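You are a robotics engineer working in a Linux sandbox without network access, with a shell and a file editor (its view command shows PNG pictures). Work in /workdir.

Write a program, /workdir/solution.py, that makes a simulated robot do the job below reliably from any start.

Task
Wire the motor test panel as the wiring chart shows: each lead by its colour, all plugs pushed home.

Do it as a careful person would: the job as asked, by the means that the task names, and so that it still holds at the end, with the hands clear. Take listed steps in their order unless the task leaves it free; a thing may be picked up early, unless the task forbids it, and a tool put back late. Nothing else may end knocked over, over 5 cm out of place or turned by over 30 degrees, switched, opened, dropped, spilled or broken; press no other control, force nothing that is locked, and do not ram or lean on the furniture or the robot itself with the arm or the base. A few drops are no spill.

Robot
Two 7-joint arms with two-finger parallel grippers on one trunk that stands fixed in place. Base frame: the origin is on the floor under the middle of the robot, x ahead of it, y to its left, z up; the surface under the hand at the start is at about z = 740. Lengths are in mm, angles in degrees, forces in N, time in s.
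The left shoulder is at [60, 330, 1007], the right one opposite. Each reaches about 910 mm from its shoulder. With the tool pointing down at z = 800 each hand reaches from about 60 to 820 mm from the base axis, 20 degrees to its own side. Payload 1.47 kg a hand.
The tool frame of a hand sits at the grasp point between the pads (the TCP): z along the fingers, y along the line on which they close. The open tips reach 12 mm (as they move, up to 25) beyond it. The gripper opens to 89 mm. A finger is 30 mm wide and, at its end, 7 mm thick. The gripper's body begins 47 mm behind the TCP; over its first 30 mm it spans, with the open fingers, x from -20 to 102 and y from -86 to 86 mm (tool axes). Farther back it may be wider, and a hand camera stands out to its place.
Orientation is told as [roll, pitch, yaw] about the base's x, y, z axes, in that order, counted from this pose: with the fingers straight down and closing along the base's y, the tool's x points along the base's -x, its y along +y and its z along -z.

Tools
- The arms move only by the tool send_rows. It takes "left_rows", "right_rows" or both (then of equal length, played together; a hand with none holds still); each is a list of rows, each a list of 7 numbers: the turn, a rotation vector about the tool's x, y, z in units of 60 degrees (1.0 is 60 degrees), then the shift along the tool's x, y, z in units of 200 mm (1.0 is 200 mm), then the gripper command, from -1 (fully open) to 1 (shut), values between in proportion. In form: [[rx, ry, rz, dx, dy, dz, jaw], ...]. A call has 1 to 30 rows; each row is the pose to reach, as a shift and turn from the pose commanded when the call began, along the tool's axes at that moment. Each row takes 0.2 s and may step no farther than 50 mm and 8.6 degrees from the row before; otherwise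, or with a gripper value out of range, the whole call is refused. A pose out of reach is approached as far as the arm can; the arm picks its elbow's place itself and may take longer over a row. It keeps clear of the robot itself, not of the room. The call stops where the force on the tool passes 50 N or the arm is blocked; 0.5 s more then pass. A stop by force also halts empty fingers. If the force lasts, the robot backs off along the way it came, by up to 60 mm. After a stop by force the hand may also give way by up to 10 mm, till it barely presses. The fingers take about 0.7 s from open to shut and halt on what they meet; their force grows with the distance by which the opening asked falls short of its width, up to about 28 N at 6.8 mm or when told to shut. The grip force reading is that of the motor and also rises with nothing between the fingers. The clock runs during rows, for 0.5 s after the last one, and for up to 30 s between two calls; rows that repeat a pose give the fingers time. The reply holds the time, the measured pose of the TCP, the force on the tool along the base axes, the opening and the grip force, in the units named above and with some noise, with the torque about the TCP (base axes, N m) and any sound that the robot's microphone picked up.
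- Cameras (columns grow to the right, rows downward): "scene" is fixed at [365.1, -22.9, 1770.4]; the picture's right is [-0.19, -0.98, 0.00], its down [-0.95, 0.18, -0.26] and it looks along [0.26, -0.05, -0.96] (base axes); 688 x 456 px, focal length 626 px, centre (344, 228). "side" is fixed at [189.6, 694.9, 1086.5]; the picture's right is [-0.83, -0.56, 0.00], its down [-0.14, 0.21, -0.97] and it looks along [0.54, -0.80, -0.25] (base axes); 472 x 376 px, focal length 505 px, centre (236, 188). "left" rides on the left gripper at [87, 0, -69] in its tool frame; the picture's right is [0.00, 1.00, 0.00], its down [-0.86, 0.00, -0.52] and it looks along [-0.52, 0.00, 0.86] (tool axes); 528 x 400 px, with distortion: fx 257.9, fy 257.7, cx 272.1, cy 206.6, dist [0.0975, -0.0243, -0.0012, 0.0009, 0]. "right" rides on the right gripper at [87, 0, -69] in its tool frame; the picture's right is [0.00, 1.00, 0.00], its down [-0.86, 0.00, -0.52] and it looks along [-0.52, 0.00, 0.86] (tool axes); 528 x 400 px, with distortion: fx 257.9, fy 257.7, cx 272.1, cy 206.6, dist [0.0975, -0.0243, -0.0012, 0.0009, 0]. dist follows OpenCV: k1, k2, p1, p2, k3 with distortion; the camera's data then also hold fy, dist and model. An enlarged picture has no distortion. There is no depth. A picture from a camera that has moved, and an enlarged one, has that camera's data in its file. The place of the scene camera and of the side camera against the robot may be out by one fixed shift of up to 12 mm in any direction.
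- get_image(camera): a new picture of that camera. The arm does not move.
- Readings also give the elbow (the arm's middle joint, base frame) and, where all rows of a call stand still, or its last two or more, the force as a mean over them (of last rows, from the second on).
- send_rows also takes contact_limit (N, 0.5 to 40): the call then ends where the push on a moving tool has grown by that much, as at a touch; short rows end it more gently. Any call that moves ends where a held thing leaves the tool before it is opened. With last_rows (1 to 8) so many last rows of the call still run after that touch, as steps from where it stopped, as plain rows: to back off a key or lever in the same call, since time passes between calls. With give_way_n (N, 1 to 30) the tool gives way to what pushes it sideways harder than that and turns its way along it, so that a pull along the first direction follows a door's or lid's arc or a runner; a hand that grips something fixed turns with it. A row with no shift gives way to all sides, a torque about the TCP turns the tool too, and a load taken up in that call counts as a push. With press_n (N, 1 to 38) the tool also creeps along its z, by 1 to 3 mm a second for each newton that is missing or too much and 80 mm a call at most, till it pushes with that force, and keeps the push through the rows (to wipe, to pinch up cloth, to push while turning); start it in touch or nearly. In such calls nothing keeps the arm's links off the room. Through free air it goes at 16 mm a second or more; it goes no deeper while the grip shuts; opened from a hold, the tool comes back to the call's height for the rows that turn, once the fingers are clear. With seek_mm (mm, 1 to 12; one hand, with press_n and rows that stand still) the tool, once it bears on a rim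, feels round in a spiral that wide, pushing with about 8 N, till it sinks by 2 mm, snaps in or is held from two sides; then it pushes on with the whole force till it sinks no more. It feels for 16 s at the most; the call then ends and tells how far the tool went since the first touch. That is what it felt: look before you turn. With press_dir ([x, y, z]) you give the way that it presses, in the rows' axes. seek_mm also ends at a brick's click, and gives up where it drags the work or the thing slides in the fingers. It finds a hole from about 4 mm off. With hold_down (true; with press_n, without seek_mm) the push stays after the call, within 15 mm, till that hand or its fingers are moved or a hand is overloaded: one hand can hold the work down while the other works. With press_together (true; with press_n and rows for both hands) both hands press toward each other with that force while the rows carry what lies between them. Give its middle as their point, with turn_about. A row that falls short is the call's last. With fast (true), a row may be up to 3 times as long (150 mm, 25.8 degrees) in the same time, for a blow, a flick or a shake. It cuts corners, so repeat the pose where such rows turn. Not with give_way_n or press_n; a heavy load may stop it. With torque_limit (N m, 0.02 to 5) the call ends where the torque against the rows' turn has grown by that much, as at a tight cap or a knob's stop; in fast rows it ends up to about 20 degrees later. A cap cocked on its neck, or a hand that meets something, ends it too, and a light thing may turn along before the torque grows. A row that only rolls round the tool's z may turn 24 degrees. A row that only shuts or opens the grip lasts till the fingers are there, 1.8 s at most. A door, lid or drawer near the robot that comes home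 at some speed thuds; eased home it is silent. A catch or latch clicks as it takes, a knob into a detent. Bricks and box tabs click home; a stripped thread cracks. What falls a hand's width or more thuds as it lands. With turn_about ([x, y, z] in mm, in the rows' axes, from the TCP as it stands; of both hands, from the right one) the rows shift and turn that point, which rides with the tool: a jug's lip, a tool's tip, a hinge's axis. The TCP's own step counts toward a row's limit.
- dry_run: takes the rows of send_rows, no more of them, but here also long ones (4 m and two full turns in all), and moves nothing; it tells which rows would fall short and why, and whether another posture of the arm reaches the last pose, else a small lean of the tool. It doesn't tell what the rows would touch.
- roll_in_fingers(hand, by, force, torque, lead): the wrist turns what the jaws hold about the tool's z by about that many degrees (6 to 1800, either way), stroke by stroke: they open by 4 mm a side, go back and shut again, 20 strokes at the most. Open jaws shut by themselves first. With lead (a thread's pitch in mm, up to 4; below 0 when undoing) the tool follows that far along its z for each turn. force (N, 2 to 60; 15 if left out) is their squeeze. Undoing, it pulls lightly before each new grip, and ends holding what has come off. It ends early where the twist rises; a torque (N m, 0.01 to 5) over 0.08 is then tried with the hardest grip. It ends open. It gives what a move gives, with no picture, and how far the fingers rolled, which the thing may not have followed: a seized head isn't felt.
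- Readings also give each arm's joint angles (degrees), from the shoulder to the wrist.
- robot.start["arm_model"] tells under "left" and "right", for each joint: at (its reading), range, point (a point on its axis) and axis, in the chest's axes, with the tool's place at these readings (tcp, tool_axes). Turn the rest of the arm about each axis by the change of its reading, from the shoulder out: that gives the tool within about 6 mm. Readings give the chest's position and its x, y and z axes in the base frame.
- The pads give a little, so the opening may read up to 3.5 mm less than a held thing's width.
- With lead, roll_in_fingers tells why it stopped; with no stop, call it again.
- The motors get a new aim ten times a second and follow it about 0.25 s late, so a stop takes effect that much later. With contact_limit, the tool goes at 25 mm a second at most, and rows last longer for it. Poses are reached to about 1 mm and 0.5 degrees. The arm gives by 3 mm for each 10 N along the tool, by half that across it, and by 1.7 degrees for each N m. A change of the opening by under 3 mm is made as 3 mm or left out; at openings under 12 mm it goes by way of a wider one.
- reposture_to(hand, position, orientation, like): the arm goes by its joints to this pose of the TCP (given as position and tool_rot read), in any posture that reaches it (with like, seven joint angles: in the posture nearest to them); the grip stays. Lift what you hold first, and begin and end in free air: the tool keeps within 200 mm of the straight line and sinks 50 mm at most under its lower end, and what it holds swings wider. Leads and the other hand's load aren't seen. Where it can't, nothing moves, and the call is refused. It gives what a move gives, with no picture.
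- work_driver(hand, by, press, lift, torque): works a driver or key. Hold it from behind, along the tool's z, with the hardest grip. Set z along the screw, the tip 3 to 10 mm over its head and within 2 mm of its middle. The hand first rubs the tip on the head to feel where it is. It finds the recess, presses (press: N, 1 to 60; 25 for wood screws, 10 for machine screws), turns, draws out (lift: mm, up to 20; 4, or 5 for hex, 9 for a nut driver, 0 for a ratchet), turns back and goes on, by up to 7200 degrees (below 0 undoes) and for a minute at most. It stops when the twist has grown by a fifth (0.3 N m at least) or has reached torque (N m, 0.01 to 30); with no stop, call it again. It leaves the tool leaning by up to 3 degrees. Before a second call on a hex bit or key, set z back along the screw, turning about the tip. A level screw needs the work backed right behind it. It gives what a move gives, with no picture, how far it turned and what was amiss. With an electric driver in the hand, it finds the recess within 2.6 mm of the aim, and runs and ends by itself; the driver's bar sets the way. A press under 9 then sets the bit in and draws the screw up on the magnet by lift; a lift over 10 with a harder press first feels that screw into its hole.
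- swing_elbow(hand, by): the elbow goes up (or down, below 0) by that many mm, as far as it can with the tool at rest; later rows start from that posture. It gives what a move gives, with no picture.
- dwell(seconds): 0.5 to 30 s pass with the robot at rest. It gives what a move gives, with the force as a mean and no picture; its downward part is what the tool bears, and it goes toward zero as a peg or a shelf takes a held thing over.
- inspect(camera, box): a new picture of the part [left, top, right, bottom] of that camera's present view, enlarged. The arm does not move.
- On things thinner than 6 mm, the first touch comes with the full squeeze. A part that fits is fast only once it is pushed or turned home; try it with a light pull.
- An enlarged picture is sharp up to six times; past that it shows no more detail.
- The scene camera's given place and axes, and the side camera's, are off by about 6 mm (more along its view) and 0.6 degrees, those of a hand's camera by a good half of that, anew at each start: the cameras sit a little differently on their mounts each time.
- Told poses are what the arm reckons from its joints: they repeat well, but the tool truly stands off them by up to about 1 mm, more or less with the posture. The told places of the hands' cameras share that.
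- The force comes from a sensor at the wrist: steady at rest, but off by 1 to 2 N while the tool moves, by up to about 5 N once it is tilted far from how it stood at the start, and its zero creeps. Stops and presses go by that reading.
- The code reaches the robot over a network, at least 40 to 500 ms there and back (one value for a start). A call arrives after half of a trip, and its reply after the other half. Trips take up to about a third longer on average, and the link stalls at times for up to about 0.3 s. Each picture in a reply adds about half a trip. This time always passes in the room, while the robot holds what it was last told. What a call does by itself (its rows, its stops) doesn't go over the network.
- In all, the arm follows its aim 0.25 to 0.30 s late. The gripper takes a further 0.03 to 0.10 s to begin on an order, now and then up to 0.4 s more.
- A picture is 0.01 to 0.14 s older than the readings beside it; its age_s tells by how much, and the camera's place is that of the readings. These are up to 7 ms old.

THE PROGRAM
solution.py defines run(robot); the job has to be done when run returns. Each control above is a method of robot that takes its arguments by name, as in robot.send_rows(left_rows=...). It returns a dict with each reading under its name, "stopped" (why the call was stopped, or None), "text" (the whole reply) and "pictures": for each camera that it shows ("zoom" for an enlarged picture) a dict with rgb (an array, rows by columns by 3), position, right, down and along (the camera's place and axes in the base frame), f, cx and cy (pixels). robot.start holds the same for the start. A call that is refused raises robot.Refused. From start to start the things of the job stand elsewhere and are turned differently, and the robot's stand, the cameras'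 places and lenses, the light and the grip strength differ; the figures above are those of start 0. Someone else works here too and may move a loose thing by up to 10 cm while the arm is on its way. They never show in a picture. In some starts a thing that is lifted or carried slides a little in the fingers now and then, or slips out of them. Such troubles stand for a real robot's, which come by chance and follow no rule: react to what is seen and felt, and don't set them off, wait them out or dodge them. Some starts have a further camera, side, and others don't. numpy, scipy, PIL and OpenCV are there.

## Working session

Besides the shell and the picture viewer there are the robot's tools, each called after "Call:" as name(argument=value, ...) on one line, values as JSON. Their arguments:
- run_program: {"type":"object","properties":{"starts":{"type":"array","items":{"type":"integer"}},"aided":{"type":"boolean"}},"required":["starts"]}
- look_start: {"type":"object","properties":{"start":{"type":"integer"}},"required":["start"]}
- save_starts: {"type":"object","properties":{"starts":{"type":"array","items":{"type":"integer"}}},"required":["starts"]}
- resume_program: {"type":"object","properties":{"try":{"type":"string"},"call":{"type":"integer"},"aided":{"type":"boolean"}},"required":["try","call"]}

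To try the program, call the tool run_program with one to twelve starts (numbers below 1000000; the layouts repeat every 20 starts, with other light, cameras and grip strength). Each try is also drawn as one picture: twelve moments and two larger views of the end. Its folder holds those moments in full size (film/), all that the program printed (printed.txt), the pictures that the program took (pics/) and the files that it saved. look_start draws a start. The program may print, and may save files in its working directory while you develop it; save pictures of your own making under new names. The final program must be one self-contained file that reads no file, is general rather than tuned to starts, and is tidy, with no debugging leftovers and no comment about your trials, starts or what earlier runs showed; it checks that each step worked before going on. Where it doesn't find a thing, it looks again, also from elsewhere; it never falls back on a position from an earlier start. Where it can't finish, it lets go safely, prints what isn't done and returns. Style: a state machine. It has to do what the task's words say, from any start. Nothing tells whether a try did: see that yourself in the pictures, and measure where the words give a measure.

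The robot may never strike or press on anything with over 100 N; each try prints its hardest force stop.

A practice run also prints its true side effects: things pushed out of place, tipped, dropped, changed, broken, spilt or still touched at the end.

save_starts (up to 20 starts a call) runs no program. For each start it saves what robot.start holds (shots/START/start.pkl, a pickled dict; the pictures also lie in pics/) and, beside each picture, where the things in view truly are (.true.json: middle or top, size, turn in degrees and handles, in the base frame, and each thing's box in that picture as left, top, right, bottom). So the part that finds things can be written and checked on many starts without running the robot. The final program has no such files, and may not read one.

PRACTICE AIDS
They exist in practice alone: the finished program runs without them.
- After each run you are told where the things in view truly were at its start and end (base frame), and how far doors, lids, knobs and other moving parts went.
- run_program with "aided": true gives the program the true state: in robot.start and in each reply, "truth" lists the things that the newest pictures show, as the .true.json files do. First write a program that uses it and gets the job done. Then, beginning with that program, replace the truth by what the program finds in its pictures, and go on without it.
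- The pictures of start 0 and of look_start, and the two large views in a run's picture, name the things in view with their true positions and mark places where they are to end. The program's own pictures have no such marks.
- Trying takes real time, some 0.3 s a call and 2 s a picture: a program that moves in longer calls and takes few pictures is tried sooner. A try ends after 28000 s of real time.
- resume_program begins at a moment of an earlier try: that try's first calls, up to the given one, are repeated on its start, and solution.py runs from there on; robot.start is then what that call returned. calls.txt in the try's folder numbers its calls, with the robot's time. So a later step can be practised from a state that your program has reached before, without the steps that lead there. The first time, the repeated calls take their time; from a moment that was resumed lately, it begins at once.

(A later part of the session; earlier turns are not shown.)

```bash
cd /workdir && cat src/c_view.py src/d_panel.py src/e_survey.py src/f_plugs.py
```

```text
# ---------------------------------------------------------------- cameras

class View:
    """A picture with its camera's place."""

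    def __init__(self, picture, mount=None):
        self.rgb = picture.get("rgb")
        self.told_place = np.array(picture["position"], float)
        self.told_axes = np.column_stack([picture[k] for k in ("right", "down", "along")])
        self.focal = np.array([picture["f"], picture.get("fy", picture["f"])])
        self.centre = np.array([picture["cx"], picture["cy"]]) - 0.5
        self.radial = picture["dist"][:2] if "dist" in picture else (0.0, 0.0)
        self.remount(np.zeros(6) if mount is None else mount)

    def remount(self, mount):
        self.place = self.told_place + self.told_axes @ mount[:3]
        self.axes = self.told_axes @ turn(mount[3:])

    def project(self, points):
        own = (np.asarray(points, float) - self.place) @ self.axes
        flat = own[..., :2] / np.maximum(own[..., 2:], 1.0)
        r2 = np.minimum((flat ** 2).sum(-1, keepdims=True), 2.5)
        return flat * (1 + self.radial[0] * r2 + self.radial[1] * r2 ** 2) * self.focal + self.centre

    def sees(self, points, border=0):
        uv = self.project(points)
        return ((uv >= border) & (uv <= np.array(self.rgb.shape[1::-1]) - 1 - border)).all(-1)

    def sample(self, image, points):
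        """An image of this view at some points (an array of rows by columns by 3)."""
        uv = np.clip(self.project(points), -9, 9999).astype(np.float32)
        return cv2.remap(image, uv[..., 0], uv[..., 1], cv2.INTER_LINEAR)


def plane_grid(centre, half, step):
    """Level points about a centre; the rows go along x and the columns along y."""
    xs, ys = (np.arange(-h, h + step / 2, step) for h in np.broadcast_to(half, 2))
    return centre + np.stack(np.broadcast_arrays(xs[:, None], ys[None], 0.0), -1)


class Eye:
    """The camera on a hand."""

    def __init__(self, arm):
        self.arm, self.link = arm, arm.link
        picture = self.link.robot.get_image(camera=arm.side)["pictures"][arm.side]
        self.size = np.array(picture["rgb"].shape[1::-1], float)
        self.lens = View(picture)
        p, R = arm.pose
        self.offset, self.attitude = R.T @ (self.lens.told_place - p), R.T @ self.lens.told_axes

    def crop(self, low, high):
        box = [int(round(v)) for v in (*low, *high)]
        reply = self.link.robot.inspect(camera=self.arm.side, box=box)
        view = View(reply["pictures"]["zoom"], self.arm.mount)
        view.side = self.arm.side
        return view

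    def shoot(self, points, zoom=6.0):
        """An enlarged picture that holds these points."""
        p, R = self.arm.pose
        self.lens.told_place, self.lens.told_axes = p + R @ self.offset, R @ self.attitude
        self.lens.remount(self.arm.mount)
        uv = np.clip(self.lens.project(np.reshape(points, (-1, 3))), 0, self.size)
        half = self.size * np.clip((np.ptp(uv, axis=0) / self.size).max(), 1 / zoom, 1) / 2
        middle = np.clip((uv.min(0) + uv.max(0)) / 2, half, self.size - half)
        return self.crop(middle - half, middle + half)

    def overview(self):
        """The whole view at twice the sharpness, pieced together from its quarters."""
        quarter, size = self.size * 0.54, (2 * self.size).astype(int)
        focal, centre = 2.08 * self.lens.focal[0], 2 * self.lens.centre
        canvas = np.zeros((size[1], size[0], 3), np.uint8)
        for corner in ((0, 0), (1, 0), (0, 1), (1, 1)):
            low = (self.size - quarter) * corner
            view = self.crop(low, low + quarter)
            scale = focal / view.focal[0]
            warp = np.column_stack([np.eye(2) * scale, centre - scale * view.centre])
            cv2.warpAffine(view.rgb, warp, canvas.shape[1::-1], canvas,
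                           borderMode=cv2.BORDER_TRANSPARENT)
        view.rgb, view.focal, view.centre = canvas, np.full(2, focal), centre
        return view


def panel_pattern(step, yaw):
    """Two kernels that answer to the panel's white faces and to its red collars."""
    own = plane_grid(np.zeros(3), (160, 180), step) @ turn([0, 0, yaw])
    edge = np.min([np.abs(own[..., :2] - at).max(-1) for at in MODULES.values()], 0)
    red = np.min([np.linalg.norm(own - at, axis=-1)
                  for name, at in SOCKETS.items() if name.endswith("OUT")], 0)

    def kernel(inside, around):
        return (inside / inside.sum() - around / around.sum()).astype(np.float32)

    return (kernel(edge < MODULE_HALF - 3, (edge > MODULE_HALF) & (edge < MODULE_HALF + 9)),
            kernel(red < COLLAR_R, (red > COLLAR_R + 3) & (red < COLLAR_R + 9)))


def find_panel(views, bench=740.0):
    """Roughly where the panel stands, from the best of some views, and how well it matched."""
    step, z = 3.0, bench - BENCH_TOP
    grid = plane_grid(np.array([570.0, 0.0, z - COLLAR_H]), (390, 540), step)
    maps = []
    for view in views:
        rgb = view.sample(cv2.GaussianBlur(view.rgb, (0, 0), 0.7), grid).astype(np.float32) + 8
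        white = np.minimum(rgb.min(-1) / np.percentile(view.rgb.min(-1), 98), 1)
        red = np.clip(np.log(rgb[..., 0] / rgb[..., 1:].max(-1)) / 0.5 - 0.3, 0, 1)
        maps.append((white.astype(np.float32), red))
    best, pose = 0.0, None
    for yaw in np.arange(-30.0, 31.0, 3.0):
        kernels = panel_pattern(step, yaw)
        for pair in maps:
            faces, collars = (np.maximum(cv2.filter2D(m, -1, k, borderType=cv2.BORDER_CONSTANT), 0)
                              for m, k in zip(pair, kernels))
            score = np.sqrt(faces * collars)
            at = np.unravel_index(score.argmax(), score.shape)
            if score[at] > best:
                best, pose = float(score[at]), (*grid[at][:2], z, yaw)
    return (Panel(*pose) if pose else None), best


def collar_outline(view, green, at):
    """The middle of the collar near a point, from its outline on the white face, or None."""
    rays = level(np.arange(0.0, 360.0, 12.0))
    slant = (at - view.place)[:2] / (view.place[2] - at[2])
    radius = COLLAR_R + np.abs(rays[:, :2] @ slant) * COLLAR_H / 2
    across = np.linspace(-2.4, 2.4, 25)
    basis = np.column_stack([rays[:, :2], np.ones(len(rays))])
    for _ in range(4):
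        points = at + rays[:, None] * (radius[:, None] + across)[..., None]
        if not view.sees(points, 1).all():
            return None
        shade = view.sample(green, points)
        dark, light = np.median(shade[:, :3]), np.median(shade[:, -3:])
        if light < 1.35 * dark + 10:
            return None
        inside = np.clip(((light + dark) / 2 - shade) / (0.4 * (light - dark)) + 0.5, 0, 1)
        edge = inside.mean(1) * 5.0 - 2.5
        good = np.abs(edge - np.median(edge)) < 2.5
        for limit in (0.8, 0.45):
            fit = np.linalg.lstsq(basis[good], edge[good], rcond=None)[0]
            good = np.abs(edge - basis @ fit) < limit
            if good.sum() < 8:
                return None
        at = at + [fit[0], fit[1], 0]
    return at if good.mean() > 0.8 and abs(fit[2]) < 1.0 else None


def find_collars(view, panel, names, reach):
    """The pixels of those sockets' collars that a view shows within reach of their places."""
    step = 1.0
    middles = {name: panel.socket(name) - UP * COLLAR_H / 2 for name in names}
    middles = {name: at for name, at in middles.items() if view.sees(at)}
    green = view.rgb[..., 1].astype(np.float32)
    r = np.linalg.norm(plane_grid(np.zeros(3), 11, step), axis=-1)
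    disc, ring = (r > 3) & (r < COLLAR_R - 0.5), (r > COLLAR_R + 1) & (r < 11)
    kernel = (ring / ring.sum() - disc / disc.sum()).astype(np.float32)
    answers = {}
    for name, at in middles.items():
        patch = np.log(view.sample(green, plane_grid(at, reach + 11, step)) + 15)
        answers[name] = np.clip(cv2.filter2D(patch, -1, kernel)[11:-11, 11:-11], 0, 1.2)
    if not answers:
        return {}
    shifts = plane_grid(np.zeros(3), reach, step)
    common = shifts.reshape(-1, 3)[sum(answers.values()).argmax()]
    near = np.linalg.norm(shifts - common, axis=-1) < 6
    found = {}
    for name, answer in answers.items():
        at = collar_outline(view, green, middles[name] + shifts[near][answer[near].argmax()])
        if at is not None:
            found[name] = view.project(at)
    return found


def adjust(panel, sightings):
    """Fit the panel's pose and the hand cameras' mounts to the collars seen in many views.

    Gives the panel, the mounts and the typical misfit in mm."""
    sides = ("left", "right")
    spread = np.concatenate([[30, 30, 10, 5], np.tile([3, 3, 3, 0.4, 0.4, 0.4], 2)])
    first = np.concatenate([panel.pose, np.zeros(12)])

    def misfits(x):
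        guess, errors = Panel(*x[:4]), []
        for view, found in sightings:
            view.remount(x[4:].reshape(2, 6)[sides.index(view.side)])
            at = np.array([guess.socket(name) for name in found]) - UP * COLLAR_H / 2
            scale = np.linalg.norm(at - view.place, axis=1, keepdims=True) / view.focal
            errors.append(((view.project(at) - list(found.values())) * scale).ravel())
        return np.concatenate(errors)

    x = least_squares(lambda x: np.concatenate([misfits(x) / 0.7, (x - first) / spread]),
                      first, loss="soft_l1", f_scale=2.0, x_scale=spread).x
    return Panel(*x[:4]), dict(zip(sides, x[4:].reshape(2, 6))), np.median(np.abs(misfits(x)))


def sight_socket(view, panel, name, empty):
    """Where a socket is as this view has it, from the empty sockets' collars; and how many."""
    found = find_collars(view, panel, empty, 7)
    socket, spread = panel.socket(name), np.array([1.5, 1.5, 1.2, 0.3, 0.3, 0.3])
    if not found:
        return socket, 0
    arms = np.array([panel.socket(other) for other in found]) - UP * COLLAR_H / 2 - socket
    scale = np.linalg.norm(socket + arms - view.place, axis=1, keepdims=True) / view.focal

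    def misfits(x):
        seen = view.project(socket + x[:3] + arms @ turn(x[3:]).T) - list(found.values())
        return np.concatenate([(seen * scale).ravel() / 0.12, x / spread])

    x = least_squares(misfits, np.zeros(6), loss="soft_l1", f_scale=1.5, x_scale=spread).x
    return socket + x[:3], len(found)


# ---------------------------------------------------------------- finding plugs

@dataclass
class Plug:
    """Where a plug is: the tip of its pin, and the way that the pin points."""
    colour: str
    tip: np.ndarray
    axis: np.ndarray
    score: float = 0.0
    views: list = field(default_factory=list)

    def at(self, station):
        return self.tip - np.multiply.outer(station, self.axis)

    @property
    def middle(self):
        return self.at(MIDDLE)

    def levelled(self):
        axis = unit(self.axis * [1, 1, 0])
        return Plug(self.colour, self.middle + MIDDLE * axis, axis, self.score, self.views)

    def surround(self, margin):
        """Points all round the plug, for framing a picture."""
        return (self.at([0, PLUG_END])[:, None] + margin * np.vstack([np.eye(3), -np.eye(3)]))


def ramp(x, low, high):
    return np.clip((x - low) / (high - low), 0, 1)


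def likeness(rgb, colour):
    """How much each pixel looks like a lead's colour, or like brass."""
    light = np.log(rgb.astype(np.float32) + 8)
    u, v = light[..., 0] - light[..., 1], light[..., 2] - light[..., 1]
    if colour == "red":
        return ramp(u + 0.3 * v, 0.2, 0.6)
    if colour == "green":
        return ramp(np.minimum(-u, -v), 0.1, 0.4)
    if colour == "blue":
        return ramp((v - u) / 2, 0.12, 0.34)
    golden = ramp(np.abs(u - 0.12), 0.45, 0.25)
    if colour == "yellow":
        return ramp(-v, 0.35, 0.85) * golden
    if colour == "brass":
        return ramp(-v, 0.1, 0.65) * golden * (1 - 0.6 * ramp(-v, 0.85, 1.1))
    grey = ramp(np.hypot(u, v), 0.4, 0.2)
    lightness = light.max(-1)
    return (5.6 - grey * lightness - (1 - grey) * np.maximum(lightness, 4.9)) / 0.55


def plug_match(body, brass, spots, headings, step):
    """How well level plugs with their middles at some pixels of two plan views fit them."""
    ahead = level(headings)[None, :, None, :2] / step
    left = level(headings + 90)[None, :, None, :2] / step

    def read(image, station, side):
        at = spots[:, None, None] + (MIDDLE - station.reshape(-1, 1)) * ahead \
            + side.reshape(-1, 1) * left
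        at = at.reshape(len(spots), -1, 2).astype(np.float32)
        values = cv2.remap(image, at[..., 1], at[..., 0], cv2.INTER_LINEAR,
                           borderMode=cv2.BORDER_REPLICATE)
        return values.reshape(len(spots), len(headings), -1)

    def mean(image, stations, sides):
        return read(image, *np.meshgrid(stations, sides)).mean(-1)

    def beside(image, stations, side):
        one, other = mean(image, stations, [side]), mean(image, stations, [-side])
        return 0.7 * np.maximum(one, other) + 0.3 * np.minimum(one, other)

    along, pin_along, arc = [18, 24, 30, 35, 41], [2.5, 6, 9, 12.5], np.linspace(-1.6, 1.6, 9)
    inside = np.minimum(mean(body, along[:3], [-4, 0, 4]), mean(body, along[2:], [-4, 0, 4]))
    pin = mean(brass, pin_along, [0])
    marks = [inside - beside(body, along, 10), inside - beside(body, [9, 12], 5),
             mean(body, [46, 49, 52], [-1.5, 1.5]) - beside(body, [49, 53], 7.5),
             pin - beside(brass, pin_along[:3], 4.5),
             pin - 0.85 * read(brass, -6 * np.cos(arc), 6 * np.sin(arc)).max(-1)]
    return np.prod(np.clip(marks, 0, 0.9), axis=0) ** 0.2


def spot_plugs(view, colour, height, count=5):
    """The likeliest places of level plugs of a colour at that height in a view."""
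    step = 1.25
    reach = (view.place[2] - height) / -view.axes[2, 2]
    grid = plane_grid(view.place + view.axes[:, 2] * reach, 420, step)
    seen = view.sees(grid)
    body, brass = (view.sample(likeness(view.rgb, name), grid) for name in (colour, "brass"))
    thick = cv2.erode(cv2.GaussianBlur(body, (0, 0), 1), np.ones((3, 3)))
    thick -= cv2.morphologyEx(thick, cv2.MORPH_OPEN, np.ones((17, 17)))
    thin = cv2.morphologyEx(brass, cv2.MORPH_TOPHAT, np.ones((7, 7)))
    promise = np.clip(thick, 0, 0.6) * np.clip(cv2.dilate(thin, np.ones((37, 37))), 0, 0.4) * seen
    promise[::2, ::2] = promise[1::2, 1::2] = 0
    spots = np.column_stack(np.unravel_index(np.argsort(-promise, axis=None)[:2500], seen.shape))
    headings = np.arange(0.0, 360.0, 6.0)
    match = plug_match(body, brass, spots, headings, step)
    places, best, plugs = grid[tuple(spots.T)], match.max(1), []
    while len(plugs) < count and best.max() > 0.15:
        k = best.argmax()
        axis = level(headings[match[k].argmax()])
        plugs.append(Plug(colour, places[k] + axis * MIDDLE, axis, float(best[k]), [view]))
        best[np.linalg.norm(places - places[k], axis=1) < 11] = 0
    return plugs


def plug_outline():
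    """Points of a plug's outline: station, offset, bulge, outward normal (two), part, weight."""
    rows = []
    for side in (-1, 1):
        rows += [(s, side * PIN_R, 0, 0, side, 0, 1.0) for s in np.linspace(2.5, 10.5, 5)]
        rows += [(s, side * 6.2, 0, 0, side, 1, 0.7) for s in np.linspace(17.5, 41.5, 7)]
        rows += [(s, side * (4.4 - 0.14 * (s - BODY_END)), 0, 0, side, 3, 0.4) for s in (49, 52)]
        rows += [(PIN_END, side * y, np.sqrt(6.2 ** 2 - y * y), 1, 0, 2, 1.3) for y in (3, 4, 5)]
        rows += [(BODY_END, side * y, -np.sqrt(6.2 ** 2 - y * y), -1, 0, 3, 1.0)
                 for y in (4.9, 5.4)]
        rows += [(0, side * y, np.sqrt(1.2 ** 2 - y * y), 1, 0, 0, 1.6) for y in (0.2, 0.7)]
    outline = np.array(rows, float)
    outline[:, :2] += outline[:, 3:5] * [0.45, -0.25]  # blur eats into the edges
    return outline


OUTLINE = plug_outline()


def outline_points(view, tips, axes):
    """For many poses of a plug: its outline as a view shows it, and the outward normals."""
    station, offset, bulge, forward, sideways = OUTLINE[:, :5].T[..., None]
    core = tips[:, None] - station * axes[:, None]
    sight = unit(view.place - core)
    facing = (sight * axes[:, None]).sum(-1, keepdims=True)
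    ahead = unit(axes[:, None] - facing * sight)
    across = np.cross(ahead, sight)
    return (core + offset * across + bulge * np.abs(facing) * ahead,
            forward * ahead + sideways * across)


def fit_plug(guess, views, shifts, turns, rounds=11):
    """The pose near a guess whose outline best matches some views.

    shifts and turns are the uncertainties of the guess: vectors in mm and in degrees."""
    shifts, turns = np.reshape(shifts, (-1, 3)), np.radians(np.reshape(turns, (-1, 3)))
    part, weight = OUTLINE[:, 5], OUTLINE[:, 6] / OUTLINE[:, 6].sum()
    images = [cv2.GaussianBlur(np.dstack([likeness(view.rgb, "brass"),
                                          likeness(view.rgb, guess.colour),
                                          np.sqrt(view.rgb.mean(-1, dtype=np.float32)) / 2.5]),
                               (0, 0), 0.9) for view in views]

    def poses(x):
        axes = unit(guess.axis + np.cross(x[:, len(shifts):] @ turns, guess.axis))
        return guess.at(24.0) + x[:, :len(shifts)] @ shifts + 24 * axes, axes

    def contrasts(x, bands):
        total = 0.0
        for view, image in zip(views, images):
            points, normals = outline_points(view, *poses(x))
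            for band in bands:
                inward = np.where(part == 0, min(band, 1.3), band)[:, None]
                step = view.sample(image, points - inward * normals) \
                    - view.sample(image, points + band * normals)
                colour = np.clip(np.where(part == 0, step[..., 0], step[..., 1]), -0.2, 1)
                total = total + np.tanh(1.3 * colour + 0.4 * np.abs(step[..., 2]) * (band < 0.6))
        return total / len(views) / len(bands)

    random, size = np.random.default_rng(0), len(shifts) + len(turns)
    mean, spread = np.zeros(size), np.eye(size)
    for k in range(rounds):
        band = 2.2 * (0.2 / 2.2) ** (k / (rounds - 1))
        x = random.multivariate_normal(mean, spread, 900 if k == 0 else 260)
        score = contrasts(x, (band, 2 * band) if k > 2 else (band,)) @ weight \
            - 0.004 * (x ** 2).sum(1)
        elite = x[np.argsort(-score)[:26]]
        spread = 0.75 * np.cov(elite.T) * 1.3 + 0.25 * spread * (k > 0)
        mean = elite.mean(0)
    match = contrasts(mean[None], (1.0,))[0]
    pin, body = match[part == 0].mean(), match[(part == 1) | (part == 2)].mean()
    tip, axis = poses(mean[None])
    return Plug(guess.colour, tip[0], axis[0], float(np.sqrt(max(pin, 0) * max(body, 0))), views)


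def fit_lying(guess, views, slack=2.5, lean=3.0, rise=1.5):
    """Fit a plug that lies about where guessed, free to be higher or lower in the first view."""
    sight = unit(guess.middle - views[0].place)
    return fit_plug(guess, views, [[slack, 0, 0], [0, slack, 0], sight * rise / -sight[2]],
                    [UP * 6, unit(np.cross(guess.axis, UP)) * lean])


def rest_on_panel(plug, panel):
    """A plug spotted at the bench's level, moved along the line of sight onto what bears it."""
    eye = plug.views[0].place
    for top in (-COLLAR_H, BOARD_TOP):
        middle = eye + (plug.middle - eye) * (panel.origin[2] + top + BODY_R - eye[2]) \
            / (plug.middle[2] - eye[2])
        if panel.top_at(middle) >= top:
            return Plug(plug.colour, middle + MIDDLE * plug.axis, plug.axis, plug.score, plug.views)
    return plug


def clutter_map(views):
    """A function that tells how much lies on the bench at some points, from 0 to 1."""
    images = []
    for view in views:
        light = np.log(cv2.GaussianBlur(view.rgb, (0, 0), 1.2).astype(np.float32) + 8)
        bench = np.log(cv2.medianBlur(view.rgb, 41).astype(np.float32) + 8)
        tint = np.ptp(light - np.median(light[::9, ::9], axis=(0, 1)), axis=-1)
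        marks = np.maximum(ramp(tint, 0.15, 0.3), ramp(np.abs(light - bench).max(-1), 0.15, 0.3))
        images.append(cv2.dilate(marks, np.ones((17, 17))))

    def clutter(points):
        seen = [np.where(view.sees(points, 12), view.sample(image, points), np.nan)
                for view, image in zip(views, images)]
        return np.nan_to_num(np.fmin.reduce([points[..., 0] * np.nan, *seen]), nan=0.3)

    return clutter
```

```bash
cd /workdir && cat src/g_plan.py
```

```text
# ---------------------------------------------------------------- planning

OPEN_GAP, CAGE_GAP, HELD_GAP, RELEASE_GAP = 26.0, 15.5, 12.0, 23.0
LIFT, HOVER, HOIST, TRAIL = 45.0, 26.0, 400.0, 45.0
REAR_CORNER, FRONT_CORNER = np.array([[-PAD_HALF, 0, PAD_TIP], [PAD_HALF, 0, PAD_TIP]])


@dataclass
class Hold:
    """How a plug sits in the hand: the tip of its pin and its axis, in the tool frame."""
    tip: np.ndarray
    axis: np.ndarray

    @classmethod
    def of(cls, plug, p, R):
        return cls((plug.tip - p) @ R, plug.axis @ R)

    def plug(self, colour, p, R):
        return Plug(colour, p + R @ self.tip, R @ self.axis)

    def balls(self):
        stations = np.array([3.0, 20, 38, 52])[:, None]
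        return np.column_stack([self.tip - stations * self.axis, [3, 7, 7, 5]])

    def turned(self, R, way):
        """Tool axes near R with which the pin points that way."""
        return Rotation.from_rotvec(np.cross(R @ self.axis, way)).as_matrix() @ R

    def upright(self, headings):
        """Tool axes that stand the plug on its pin, with the camera to these headings."""
        tilt = np.degrees(np.arctan2(self.axis[0], self.axis[2]))
        return self.turned(tool_axes(headings, -tilt), -UP)


@dataclass(frozen=True)
class Grasp:
    """A way to take a plug: leaning by an angle to its axis, or from above (90) at a station."""
    angle: float
    station: float = MIDDLE
    flipped: bool = False
    gap: float = OPEN_GAP
    cost: float = 0.0

    @property
    def leaning(self):
        return self.angle < 90

    def pose(self, plug):
        side = unit(np.cross(UP, plug.axis))
        frame = np.column_stack([plug.axis, side, np.cross(plug.axis, side)])
        R = frame @ tool_axes(180 * self.flipped, 90 - self.angle)
        if not self.leaning:
            return plug.at(self.station) - 1.8 * frame[:, 2] - R[:, 2] * PAD_TIP, R
        station = PIN_END + 2.5 + 2 * PAD_HALF * np.sin(np.radians(self.angle))
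        return plug.at(station) - 5.2 * frame[:, 2] - R @ REAR_CORNER, R

    def fits(self, room, plug):
        """Whether the open hand has room there and on its way down."""
        p, R = self.pose(plug)
        p, R = p + np.outer([0, 15, LIFT], UP), np.tile(R, (3, 1, 1))
        return room.ball_room(p, R, finger_balls(self.gap), bench=False).min() > 0.7 \
            and room.ball_room(p, R, body_balls(self.gap)).min() > 5


LEANING = [Grasp(35), Grasp(30, cost=0.8), Grasp(42, cost=1.2), Grasp(35, gap=20, cost=1.5)]
FROM_ABOVE = [Grasp(90, station, flipped, gap, cost + 2 * flipped + (OPEN_GAP - gap) / 8)
              for station, cost in ((MIDDLE, 0), (40, 0.5), (19, 0.6), (50, 1.5), (8, 2))
              for flipped in (False, True) for gap in (OPEN_GAP, 19)]


@dataclass
class Goals:
    """Tool poses at which a carry may end, their costs, and a point to hoist the cord over."""
    places: np.ndarray
    axes: np.ndarray
    costs: np.ndarray
    over: np.ndarray = None

    @classmethod
    def single(cls, p, R):
        return cls(p[None], R[None], np.zeros(1))

    def within_reach(self, arm):
        near = in_reach(arm, self.places, self.axes)
        return Goals(self.places[near], self.axes[near], self.costs[near], self.over)


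@dataclass
class Target:
    """A socket to fill; for a lead's first plug, also where its second one is to land."""
    socket: str
    over: np.ndarray = None
    landing: Plug = None
    cost: float = 0.0

    def goals(self, room, hold):
        """Hand poses over the socket from which a held plug can be pushed home."""
        R = hold.upright(np.arange(0.0, 360.0, 15.0))
        home = room.panel.socket(self.socket) - UP * PIN_END - R @ hold.tip
        body, fingers = body_balls(RELEASE_GAP), finger_balls(RELEASE_GAP)
        clear = np.minimum(room.ball_room(home, R, body),
                           room.ball_room(home - 75 * R[..., 2], R, body))
        snug = room.ball_room(home + 2 * UP, R, fingers)
        costs = np.maximum(0, 25 - clear) / 12 + np.maximum(0, 4 - snug) / 3 \
            + room.among_cords(home, R, body) / 15 + self.cost
        good = (clear > 6) & (snug > 1)
        return Goals((home + UP * (PIN_END + HOVER))[good], R[good], costs[good], self.over)


@dataclass
class Way:
    """A planned carry: the tool's poses and the arm's postures along it."""
    places: np.ndarray
    axes: np.ndarray
    postures: np.ndarray
    cost: float

    def part(self, which):
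        return Way(self.places[which], self.axes[which], self.postures[which], self.cost)


@dataclass
class Plan:
    """Which arm takes a plug and how.

    With a place, the plug is laid there first; with a leaning grasp too, the hand then swings
    over to that grasp without letting the plug out from between its fingers."""
    arm: Arm
    plug: Plug
    grasp: Grasp
    way: Way
    target: Target = None
    place: Plug = None
    regrasp: Grasp = None


def cheapest(plans):
    return min((plan for plan in plans if plan), key=lambda plan: plan.way.cost, default=None)


def in_reach(arm, p, R):
    """A quick test of poses: whether the wrist could be within the arm's span."""
    tcp, tool, places, _ = arm.chain.forward(arm.chain.zero)
    elbow_side = tool[0].T @ (places[0, 5] - tcp[0])
    span = np.linalg.norm(p + R[..., 2] * elbow_side[2] - places[0, 0], axis=-1)
    return (span < 690) & (span > 200)


def ease(s, start, end):
    x = ramp(s, start, end)
    return 0.5 * x + 0.5 * x * x * (3 - 2 * x)


def rear_tracks(first, last, over):
    """Tracks for the rear of a carried plug, each with its share of the turn and its cost."""
    if over is not None:
        s = np.linspace(0, 1, 33)[:, None]
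        at = first + ease(s, 0.12, 0.5) * (over - first) + ease(s, 0.58, 0.96) * (last - over)
        at[:, 2:] = first[2] + ease(s, 0, 0.36) * (over[2] - first[2]) \
            + ease(s, 0.5, 1) * (last[2] - over[2])
        return [(at, ease(s, *turning), cost)
                for turning, cost in (((0, 0.55), 0.0), ((0.2, 0.6), 0.1), ((0.3, 0.95), 0.8))]
    s, tracks = np.linspace(0, 1, 21)[:, None], []
    for turning, going, cost in (((0, 1), (0, 1), 0.0), ((0, 0.6), (0.3, 1), 0.2),
                                 ((0.3, 1), (0, 0.65), 0.3)):
        for raised in (0.0, 45.0, 85.0):
            at = first + ease(s, going[0], going[1] - 0.12 * (raised > 0)) * (last - first)
            at[:, 2:] = first[2] + ease(s, 0, 0.35) * (last[2] + raised - first[2]) \
                - raised * ease(s, 0.8, 1)
            tracks.append((at, ease(s, *turning), cost + raised / 60))
    return tracks


def carry_paths(hold, p0, R0, goals):
    """Candidate carries to some goals: their tool places, tool axes and costs."""
    rear = hold.tip - PLUG_END * hold.axis
    places, axes, costs = [], [], []
    for p1, R1, extra in zip(goals.places, goals.axes, goals.costs):
        tracks = rear_tracks(p0 + R0 @ rear, p1 + R1 @ rear, goals.over)
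        at, share, cost = (np.array(column) for column in zip(*tracks))
        least = wrap(heading_of(R1[:, 1]) - heading_of(R0[:, 1]))
        for swing in [least] + [least - 360 * np.sign(least)] * (abs(least) > 110):
            tilt = Rotation.from_matrix(turn(-swing * UP) @ R1 @ R0.T).as_rotvec(degrees=True)
            flat = share.reshape(-1, 1)
            R = (turn(flat * swing * UP) @ turn(flat * tilt) @ R0).reshape(len(at), -1, 3, 3)
            places.append(at - R @ rear)
            axes.append(R)
            costs.append(extra + cost + abs(swing) / 300)
    return np.concatenate(places), np.concatenate(axes), np.concatenate(costs)


def best_carry(arm, room, hold, p0, R0, starts, start_costs, goals):
    """The best carry from any of some postures to any of some goals, or None."""
    if not len(goals.places) or not len(starts):
        return None
    places, axes, costs = carry_paths(hold, p0, R0, goals)
    balls = np.vstack([body_balls(HELD_GAP), finger_balls(HELD_GAP)[::5], hold.balls()])
    p, R = places[:, 2::2].reshape(-1, 3), axes[:, 2::2].reshape(-1, 3, 3)
    clear = room.ball_room(p, R, balls).reshape(len(places), -1).min(1)
    cords = room.among_cords(p, R, balls).reshape(len(places), -1)
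    costs = costs + (cords[:, :-1].max(1) + cords.mean(1)) / 18 + np.maximum(0, 20 - clear) / 10
    free = np.flatnonzero(clear > 8)
    free = free[np.argsort(costs[free])[:300 // len(starts)]]
    path, start = (a.ravel() for a in np.meshgrid(free, np.arange(len(starts))))
    cost, track = costs[path] + start_costs[start], starts[start][:, None]
    for k in range(1, places.shape[1]):
        if not len(path):
            return None
        q, reached = arm.chain.solve(places[path, k], axes[path, k], track[:, -1], 5, ease=0.1)
        jump = np.abs(q - track[:, -1]).max(1)
        keep = reached & (jump < 0.55)
        cost = cost + 0.8 * arm.chain.strain(q) / places.shape[1] + 0.6 * jump ** 2
        path, cost, track = path[keep], cost[keep], np.concatenate([track, q[:, None]], 1)[keep]
    if not len(path):
        return None
    cost = cost + 0.5 * arm.chain.strain(track[:, -1])
    for k in np.argsort(cost)[:40]:
        clear = arm.arm_room(room, track[k, ::2], alone=True)
        if clear[1:].min() > min(30, clear[0] - 3):
            return Way(places[path[k]], axes[path[k]], track[k], float(cost[k]))
    return None


def grasp_postures(arm, room, p, R):
    """A few different postures from which the hand can go down to a grasp, and their costs."""
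    _, q, cost = arm.postures(room, p + UP * LIFT, R, alone=True)
    if not len(q):
        return q, cost
    down, reached = arm.chain.solve(p, R, q, 5)
    reached &= arm.arm_room(room, down, alone=True) > 22
    cost = 0.5 * (cost + arm.chain.strain(down)) + 0.1 * np.abs(q - arm.joints).max(1)
    chosen = []
    for k in np.argsort(cost):
        if reached[k] and len(chosen) < 3 and all(np.abs(q[k] - q[c]).max() > 1 for c in chosen):
            chosen.append(k)
    return q[chosen], cost[chosen]


def plan_grasp(arm, room, plug, grasp, goals_for):
    """The best carry after that grasp; goals_for gives the goals for a hold."""
    p, R = grasp.pose(plug)
    if not in_reach(arm, p, R):
        return None
    hold = Hold.of(plug, p, R)
    goals = goals_for(hold).within_reach(arm)
    if not len(goals.places):
        return None
    starts, costs = grasp_postures(arm, room, p, R)
    way = best_carry(arm, room, hold, p + UP * LIFT, R, starts, costs + grasp.cost, goals)
    return way and Plan(arm, plug, grasp, way)


def plan_insertion(arms, room, plug, target, grasps):
    """A plan that takes a lying plug straight to its socket, or None."""
    best = None
    for grasp in grasps:
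        if (not best or best.way.cost > target.cost + grasp.cost + 3) and grasp.fits(room, plug):
            best = cheapest([best] + [plan_grasp(arm, room, plug, grasp,
                                                 lambda hold: target.goals(room, hold))
                                      for arm in arms])
    if best:
        best.target = target
    return best


def footprint(plugs):
    """Points of the bench that a lying plug and the fingers beside it need."""
    along, across = (a.reshape(-1, 1)
                     for a in np.meshgrid(np.arange(-50, 41, 10), [-22, -11, 0, 11, 22]))
    middles, axes = np.array([(plug.middle, plug.axis) for plug in plugs]).transpose(1, 0, 2)
    return middles[:, None] + along * axes[:, None] + across * np.cross(UP, axes)[:, None]


def hoist_targets(arms, room, plug, clutter):
    """Ways to begin a lead: hoisted by one plug, and lowered so that the other lands well."""
    panel, options = room.panel, []
    share = np.linspace(0, 1, 15)[:, None]
    for first, second in (WIRING[plug.colour], WIRING[plug.colour][::-1]):
        for out in level(np.arange(90.0, 271.0, 10.0)):
            spot = SOCKETS[first] + out * CORD_LENGTH
            if spot[0] < FRONT_EDGE + 45 or not RIGHT_WALL + 110 < spot[1] < LEFT_CLUTTER - 20:
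                continue
            spot = panel.to_base([*spot[:2], BENCH_TOP + BODY_R])
            landing = Plug(plug.colour, spot - 10 * panel.axes @ out, panel.axes @ out)
            flight = room.distance(plug.middle + share * (spot - plug.middle))
            cord = SOCKETS[first] + out * np.linspace(20, 290, 28)[:, None]
            crossed = sum(np.linalg.norm(cord - SOCKETS[name], axis=1).min() < 22
                          for name in room.filled)
            cost = np.linalg.norm(spot - plug.middle) / 250 + 8 * (flight[2:] < 20).mean() \
                + 8 * clutter(footprint([landing])).mean() + crossed \
                + 3 * (room.distance(panel.to_base(cord) - 6 * UP) < 0).mean()
            options.append((Target(first, spot + UP * HOIST, landing, cost), second))
    targets = []
    for target, second in sorted(options, key=lambda option: option[0].cost)[:12]:
        if len(targets) >= 2 and target.cost + 1 > sorted(t.cost for t in targets)[1]:
            break
        onward = plan_insertion(arms, Room(panel, [*room.filled, target.socket]), target.landing,
                                Target(second), LEANING[:1])
        target.cost += min(0.6 * onward.way.cost, 4) if onward else 4
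        targets.append(target)
    return sorted(targets, key=lambda target: target.cost)


def laying_places(arms, room, plug, anchor, clutter):
    """Places on the bench from which a plug could be taken leaning, the handiest first."""
    panel = room.panel
    spots = [(x, y, BENCH_TOP + BODY_R) for x in range(-285, 100, 30) for y in range(-420, 361, 30)
             if x < BOARD_X[0] - 40 or abs(y) > BOARD_Y + 40]
    headings = np.tile(np.arange(0.0, 360.0, 22.5), len(spots))
    middle, axis = np.repeat(panel.to_base(spots), 16, axis=0), level(headings)
    p, R = LEANING[0].pose(Plug("", np.array([MIDDLE, 0, 0]), level(0.0)))
    spin = turn(np.outer(headings, UP))
    p, R = middle + spin @ p, spin @ R
    good = np.any([in_reach(arm, p - 50 * R[..., 2], R) for arm in arms], axis=0)
    rear = middle - axis * (PLUG_END - MIDDLE)
    if anchor is not None:
        slack = np.linalg.norm((rear - TRAIL * axis - anchor)[:, :2], axis=1)
        good &= slack < CORD_LENGTH - 120
    good[good] = (room.ball_room(p[good], R[good], body_balls(OPEN_GAP), bench=False) > 22) \
        & (room.distance(middle[good]) > 40)
    middle, axis, rear = middle[good], axis[good], rear[good]
    places = [Plug(plug.colour, at + MIDDLE * way, way) for at, way in zip(middle, axis)]
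    if not places:
        return []
    source = plug.at(PLUG_END + 110) if anchor is None else anchor
    costs = np.linalg.norm(middle - plug.middle, axis=1) / 150 \
        + 9 * clutter(footprint(places)).mean(1) \
        + 1.2 * (1 - (unit(rear - source) * axis).sum(1)) + 0.4 * (1 - axis @ plug.axis) \
        + np.maximum(0, np.linalg.norm(middle - panel.origin, axis=1) - 280) / 90 \
        + np.maximum(0, 300 - middle[:, 0]) / 40
    return [(places[k], costs[k]) for k in np.argsort(costs)]


def laying_pose(grasp, hold, place):
    """The hand's pose that lays a held plug level at a place."""
    R = hold.turned(grasp.pose(place)[1], place.axis)
    return place.tip - R @ hold.tip, R


def laying_approach(grasp, hold, place):
    """Where a carry to a place ends: behind it and above it, so that the cord trails."""
    p, R = laying_pose(grasp, hold, place)
    return p - TRAIL * place.axis + UP * LIFT, R


def swing_poses(p0, R0, p1, R1, steps=7):
    """Poses between two, turning about the pads' rear corner."""
    share = np.arange(1, steps + 1)[:, None] / steps
    R = turn(share * Rotation.from_matrix(R1 @ R0.T).as_rotvec(degrees=True)) @ R0
    corner = (1 - share) * (p0 + R0 @ REAR_CORNER) + share * (p1 + R1 @ REAR_CORNER)
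    return corner - R @ REAR_CORNER, R


def plan_regrasp(room, plug, grasp, onward):
    """The carry that brings a plug to where an onward plan takes it, worked out backward."""
    arm, place = onward.arm, onward.plug
    p, R = grasp.pose(plug)
    hold = Hold.of(plug, p, R)
    approach = laying_approach(grasp, hold, place)
    leaning = onward.grasp.pose(place)
    q = onward.way.postures[:1]
    for pose in [leaning, *zip(*swing_poses(*leaning, *laying_pose(grasp, hold, place), 4)),
                 approach]:
        q, reached = arm.chain.solve(*pose, q, 6)
        if not reached[0] or arm.arm_room(room, q, alone=True)[0] < 22:
            return None
    way = best_carry(arm, room, hold, *approach, q, 0.5 * arm.chain.strain(q) + grasp.cost,
                     Goals.single(p + UP * LIFT, R))
    if not way:
        return None
    down, reached = arm.chain.solve(p, R, way.postures[-1], 5)
    if not reached[0] or arm.arm_room(room, down, alone=True)[0] < 22:
        return None
    return Plan(arm, plug, grasp, way.part(slice(None, None, -1)), regrasp=onward.grasp)


def plan_laying(arms, room, plug, target, anchor, clutter, grasps):
    """A plan that lays a plug where it can be taken to its socket from, or None."""
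    grasps = sorted((grasp for grasp in grasps if grasp.fits(room, plug)), key=lambda g: g.cost)
    forward, flipped = ([g for g in grasps if g.flipped == way][:1] for way in (False, True))
    best, tried, good = None, [], 0
    for place, cost in laying_places(arms, room, plug, anchor, clutter) if grasps else []:
        if good >= 4 or len(tried) > 24 or (best and best.way.cost < cost + target.cost + 2.5):
            break
        if any(place.axis @ other.axis > 0.99 and np.linalg.norm(place.tip - other.tip) < 70
               for other in tried):
            continue
        tried.append(place)
        for arm in arms:
            onward = plan_insertion([arm], room, place, target, LEANING[:1])
            if not onward:
                continue
            plan = cheapest(plan_regrasp(room, plug, grasp, onward) for grasp in forward)
            if not plan and not best:
                plan = cheapest(plan_grasp(
                    other, room, plug, grasp,
                    lambda hold, grasp=grasp: Goals.single(*laying_approach(grasp, hold, place)))
                    for other in arms for grasp in forward + flipped)
            if plan:
                plan.place, plan.target = place, target
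                plan.way.cost = cost + onward.way.cost + 0.6 * plan.way.cost \
                    + (0 if plan.regrasp else 5)
                best, good = cheapest([best, plan]), good + 1
    return best
```

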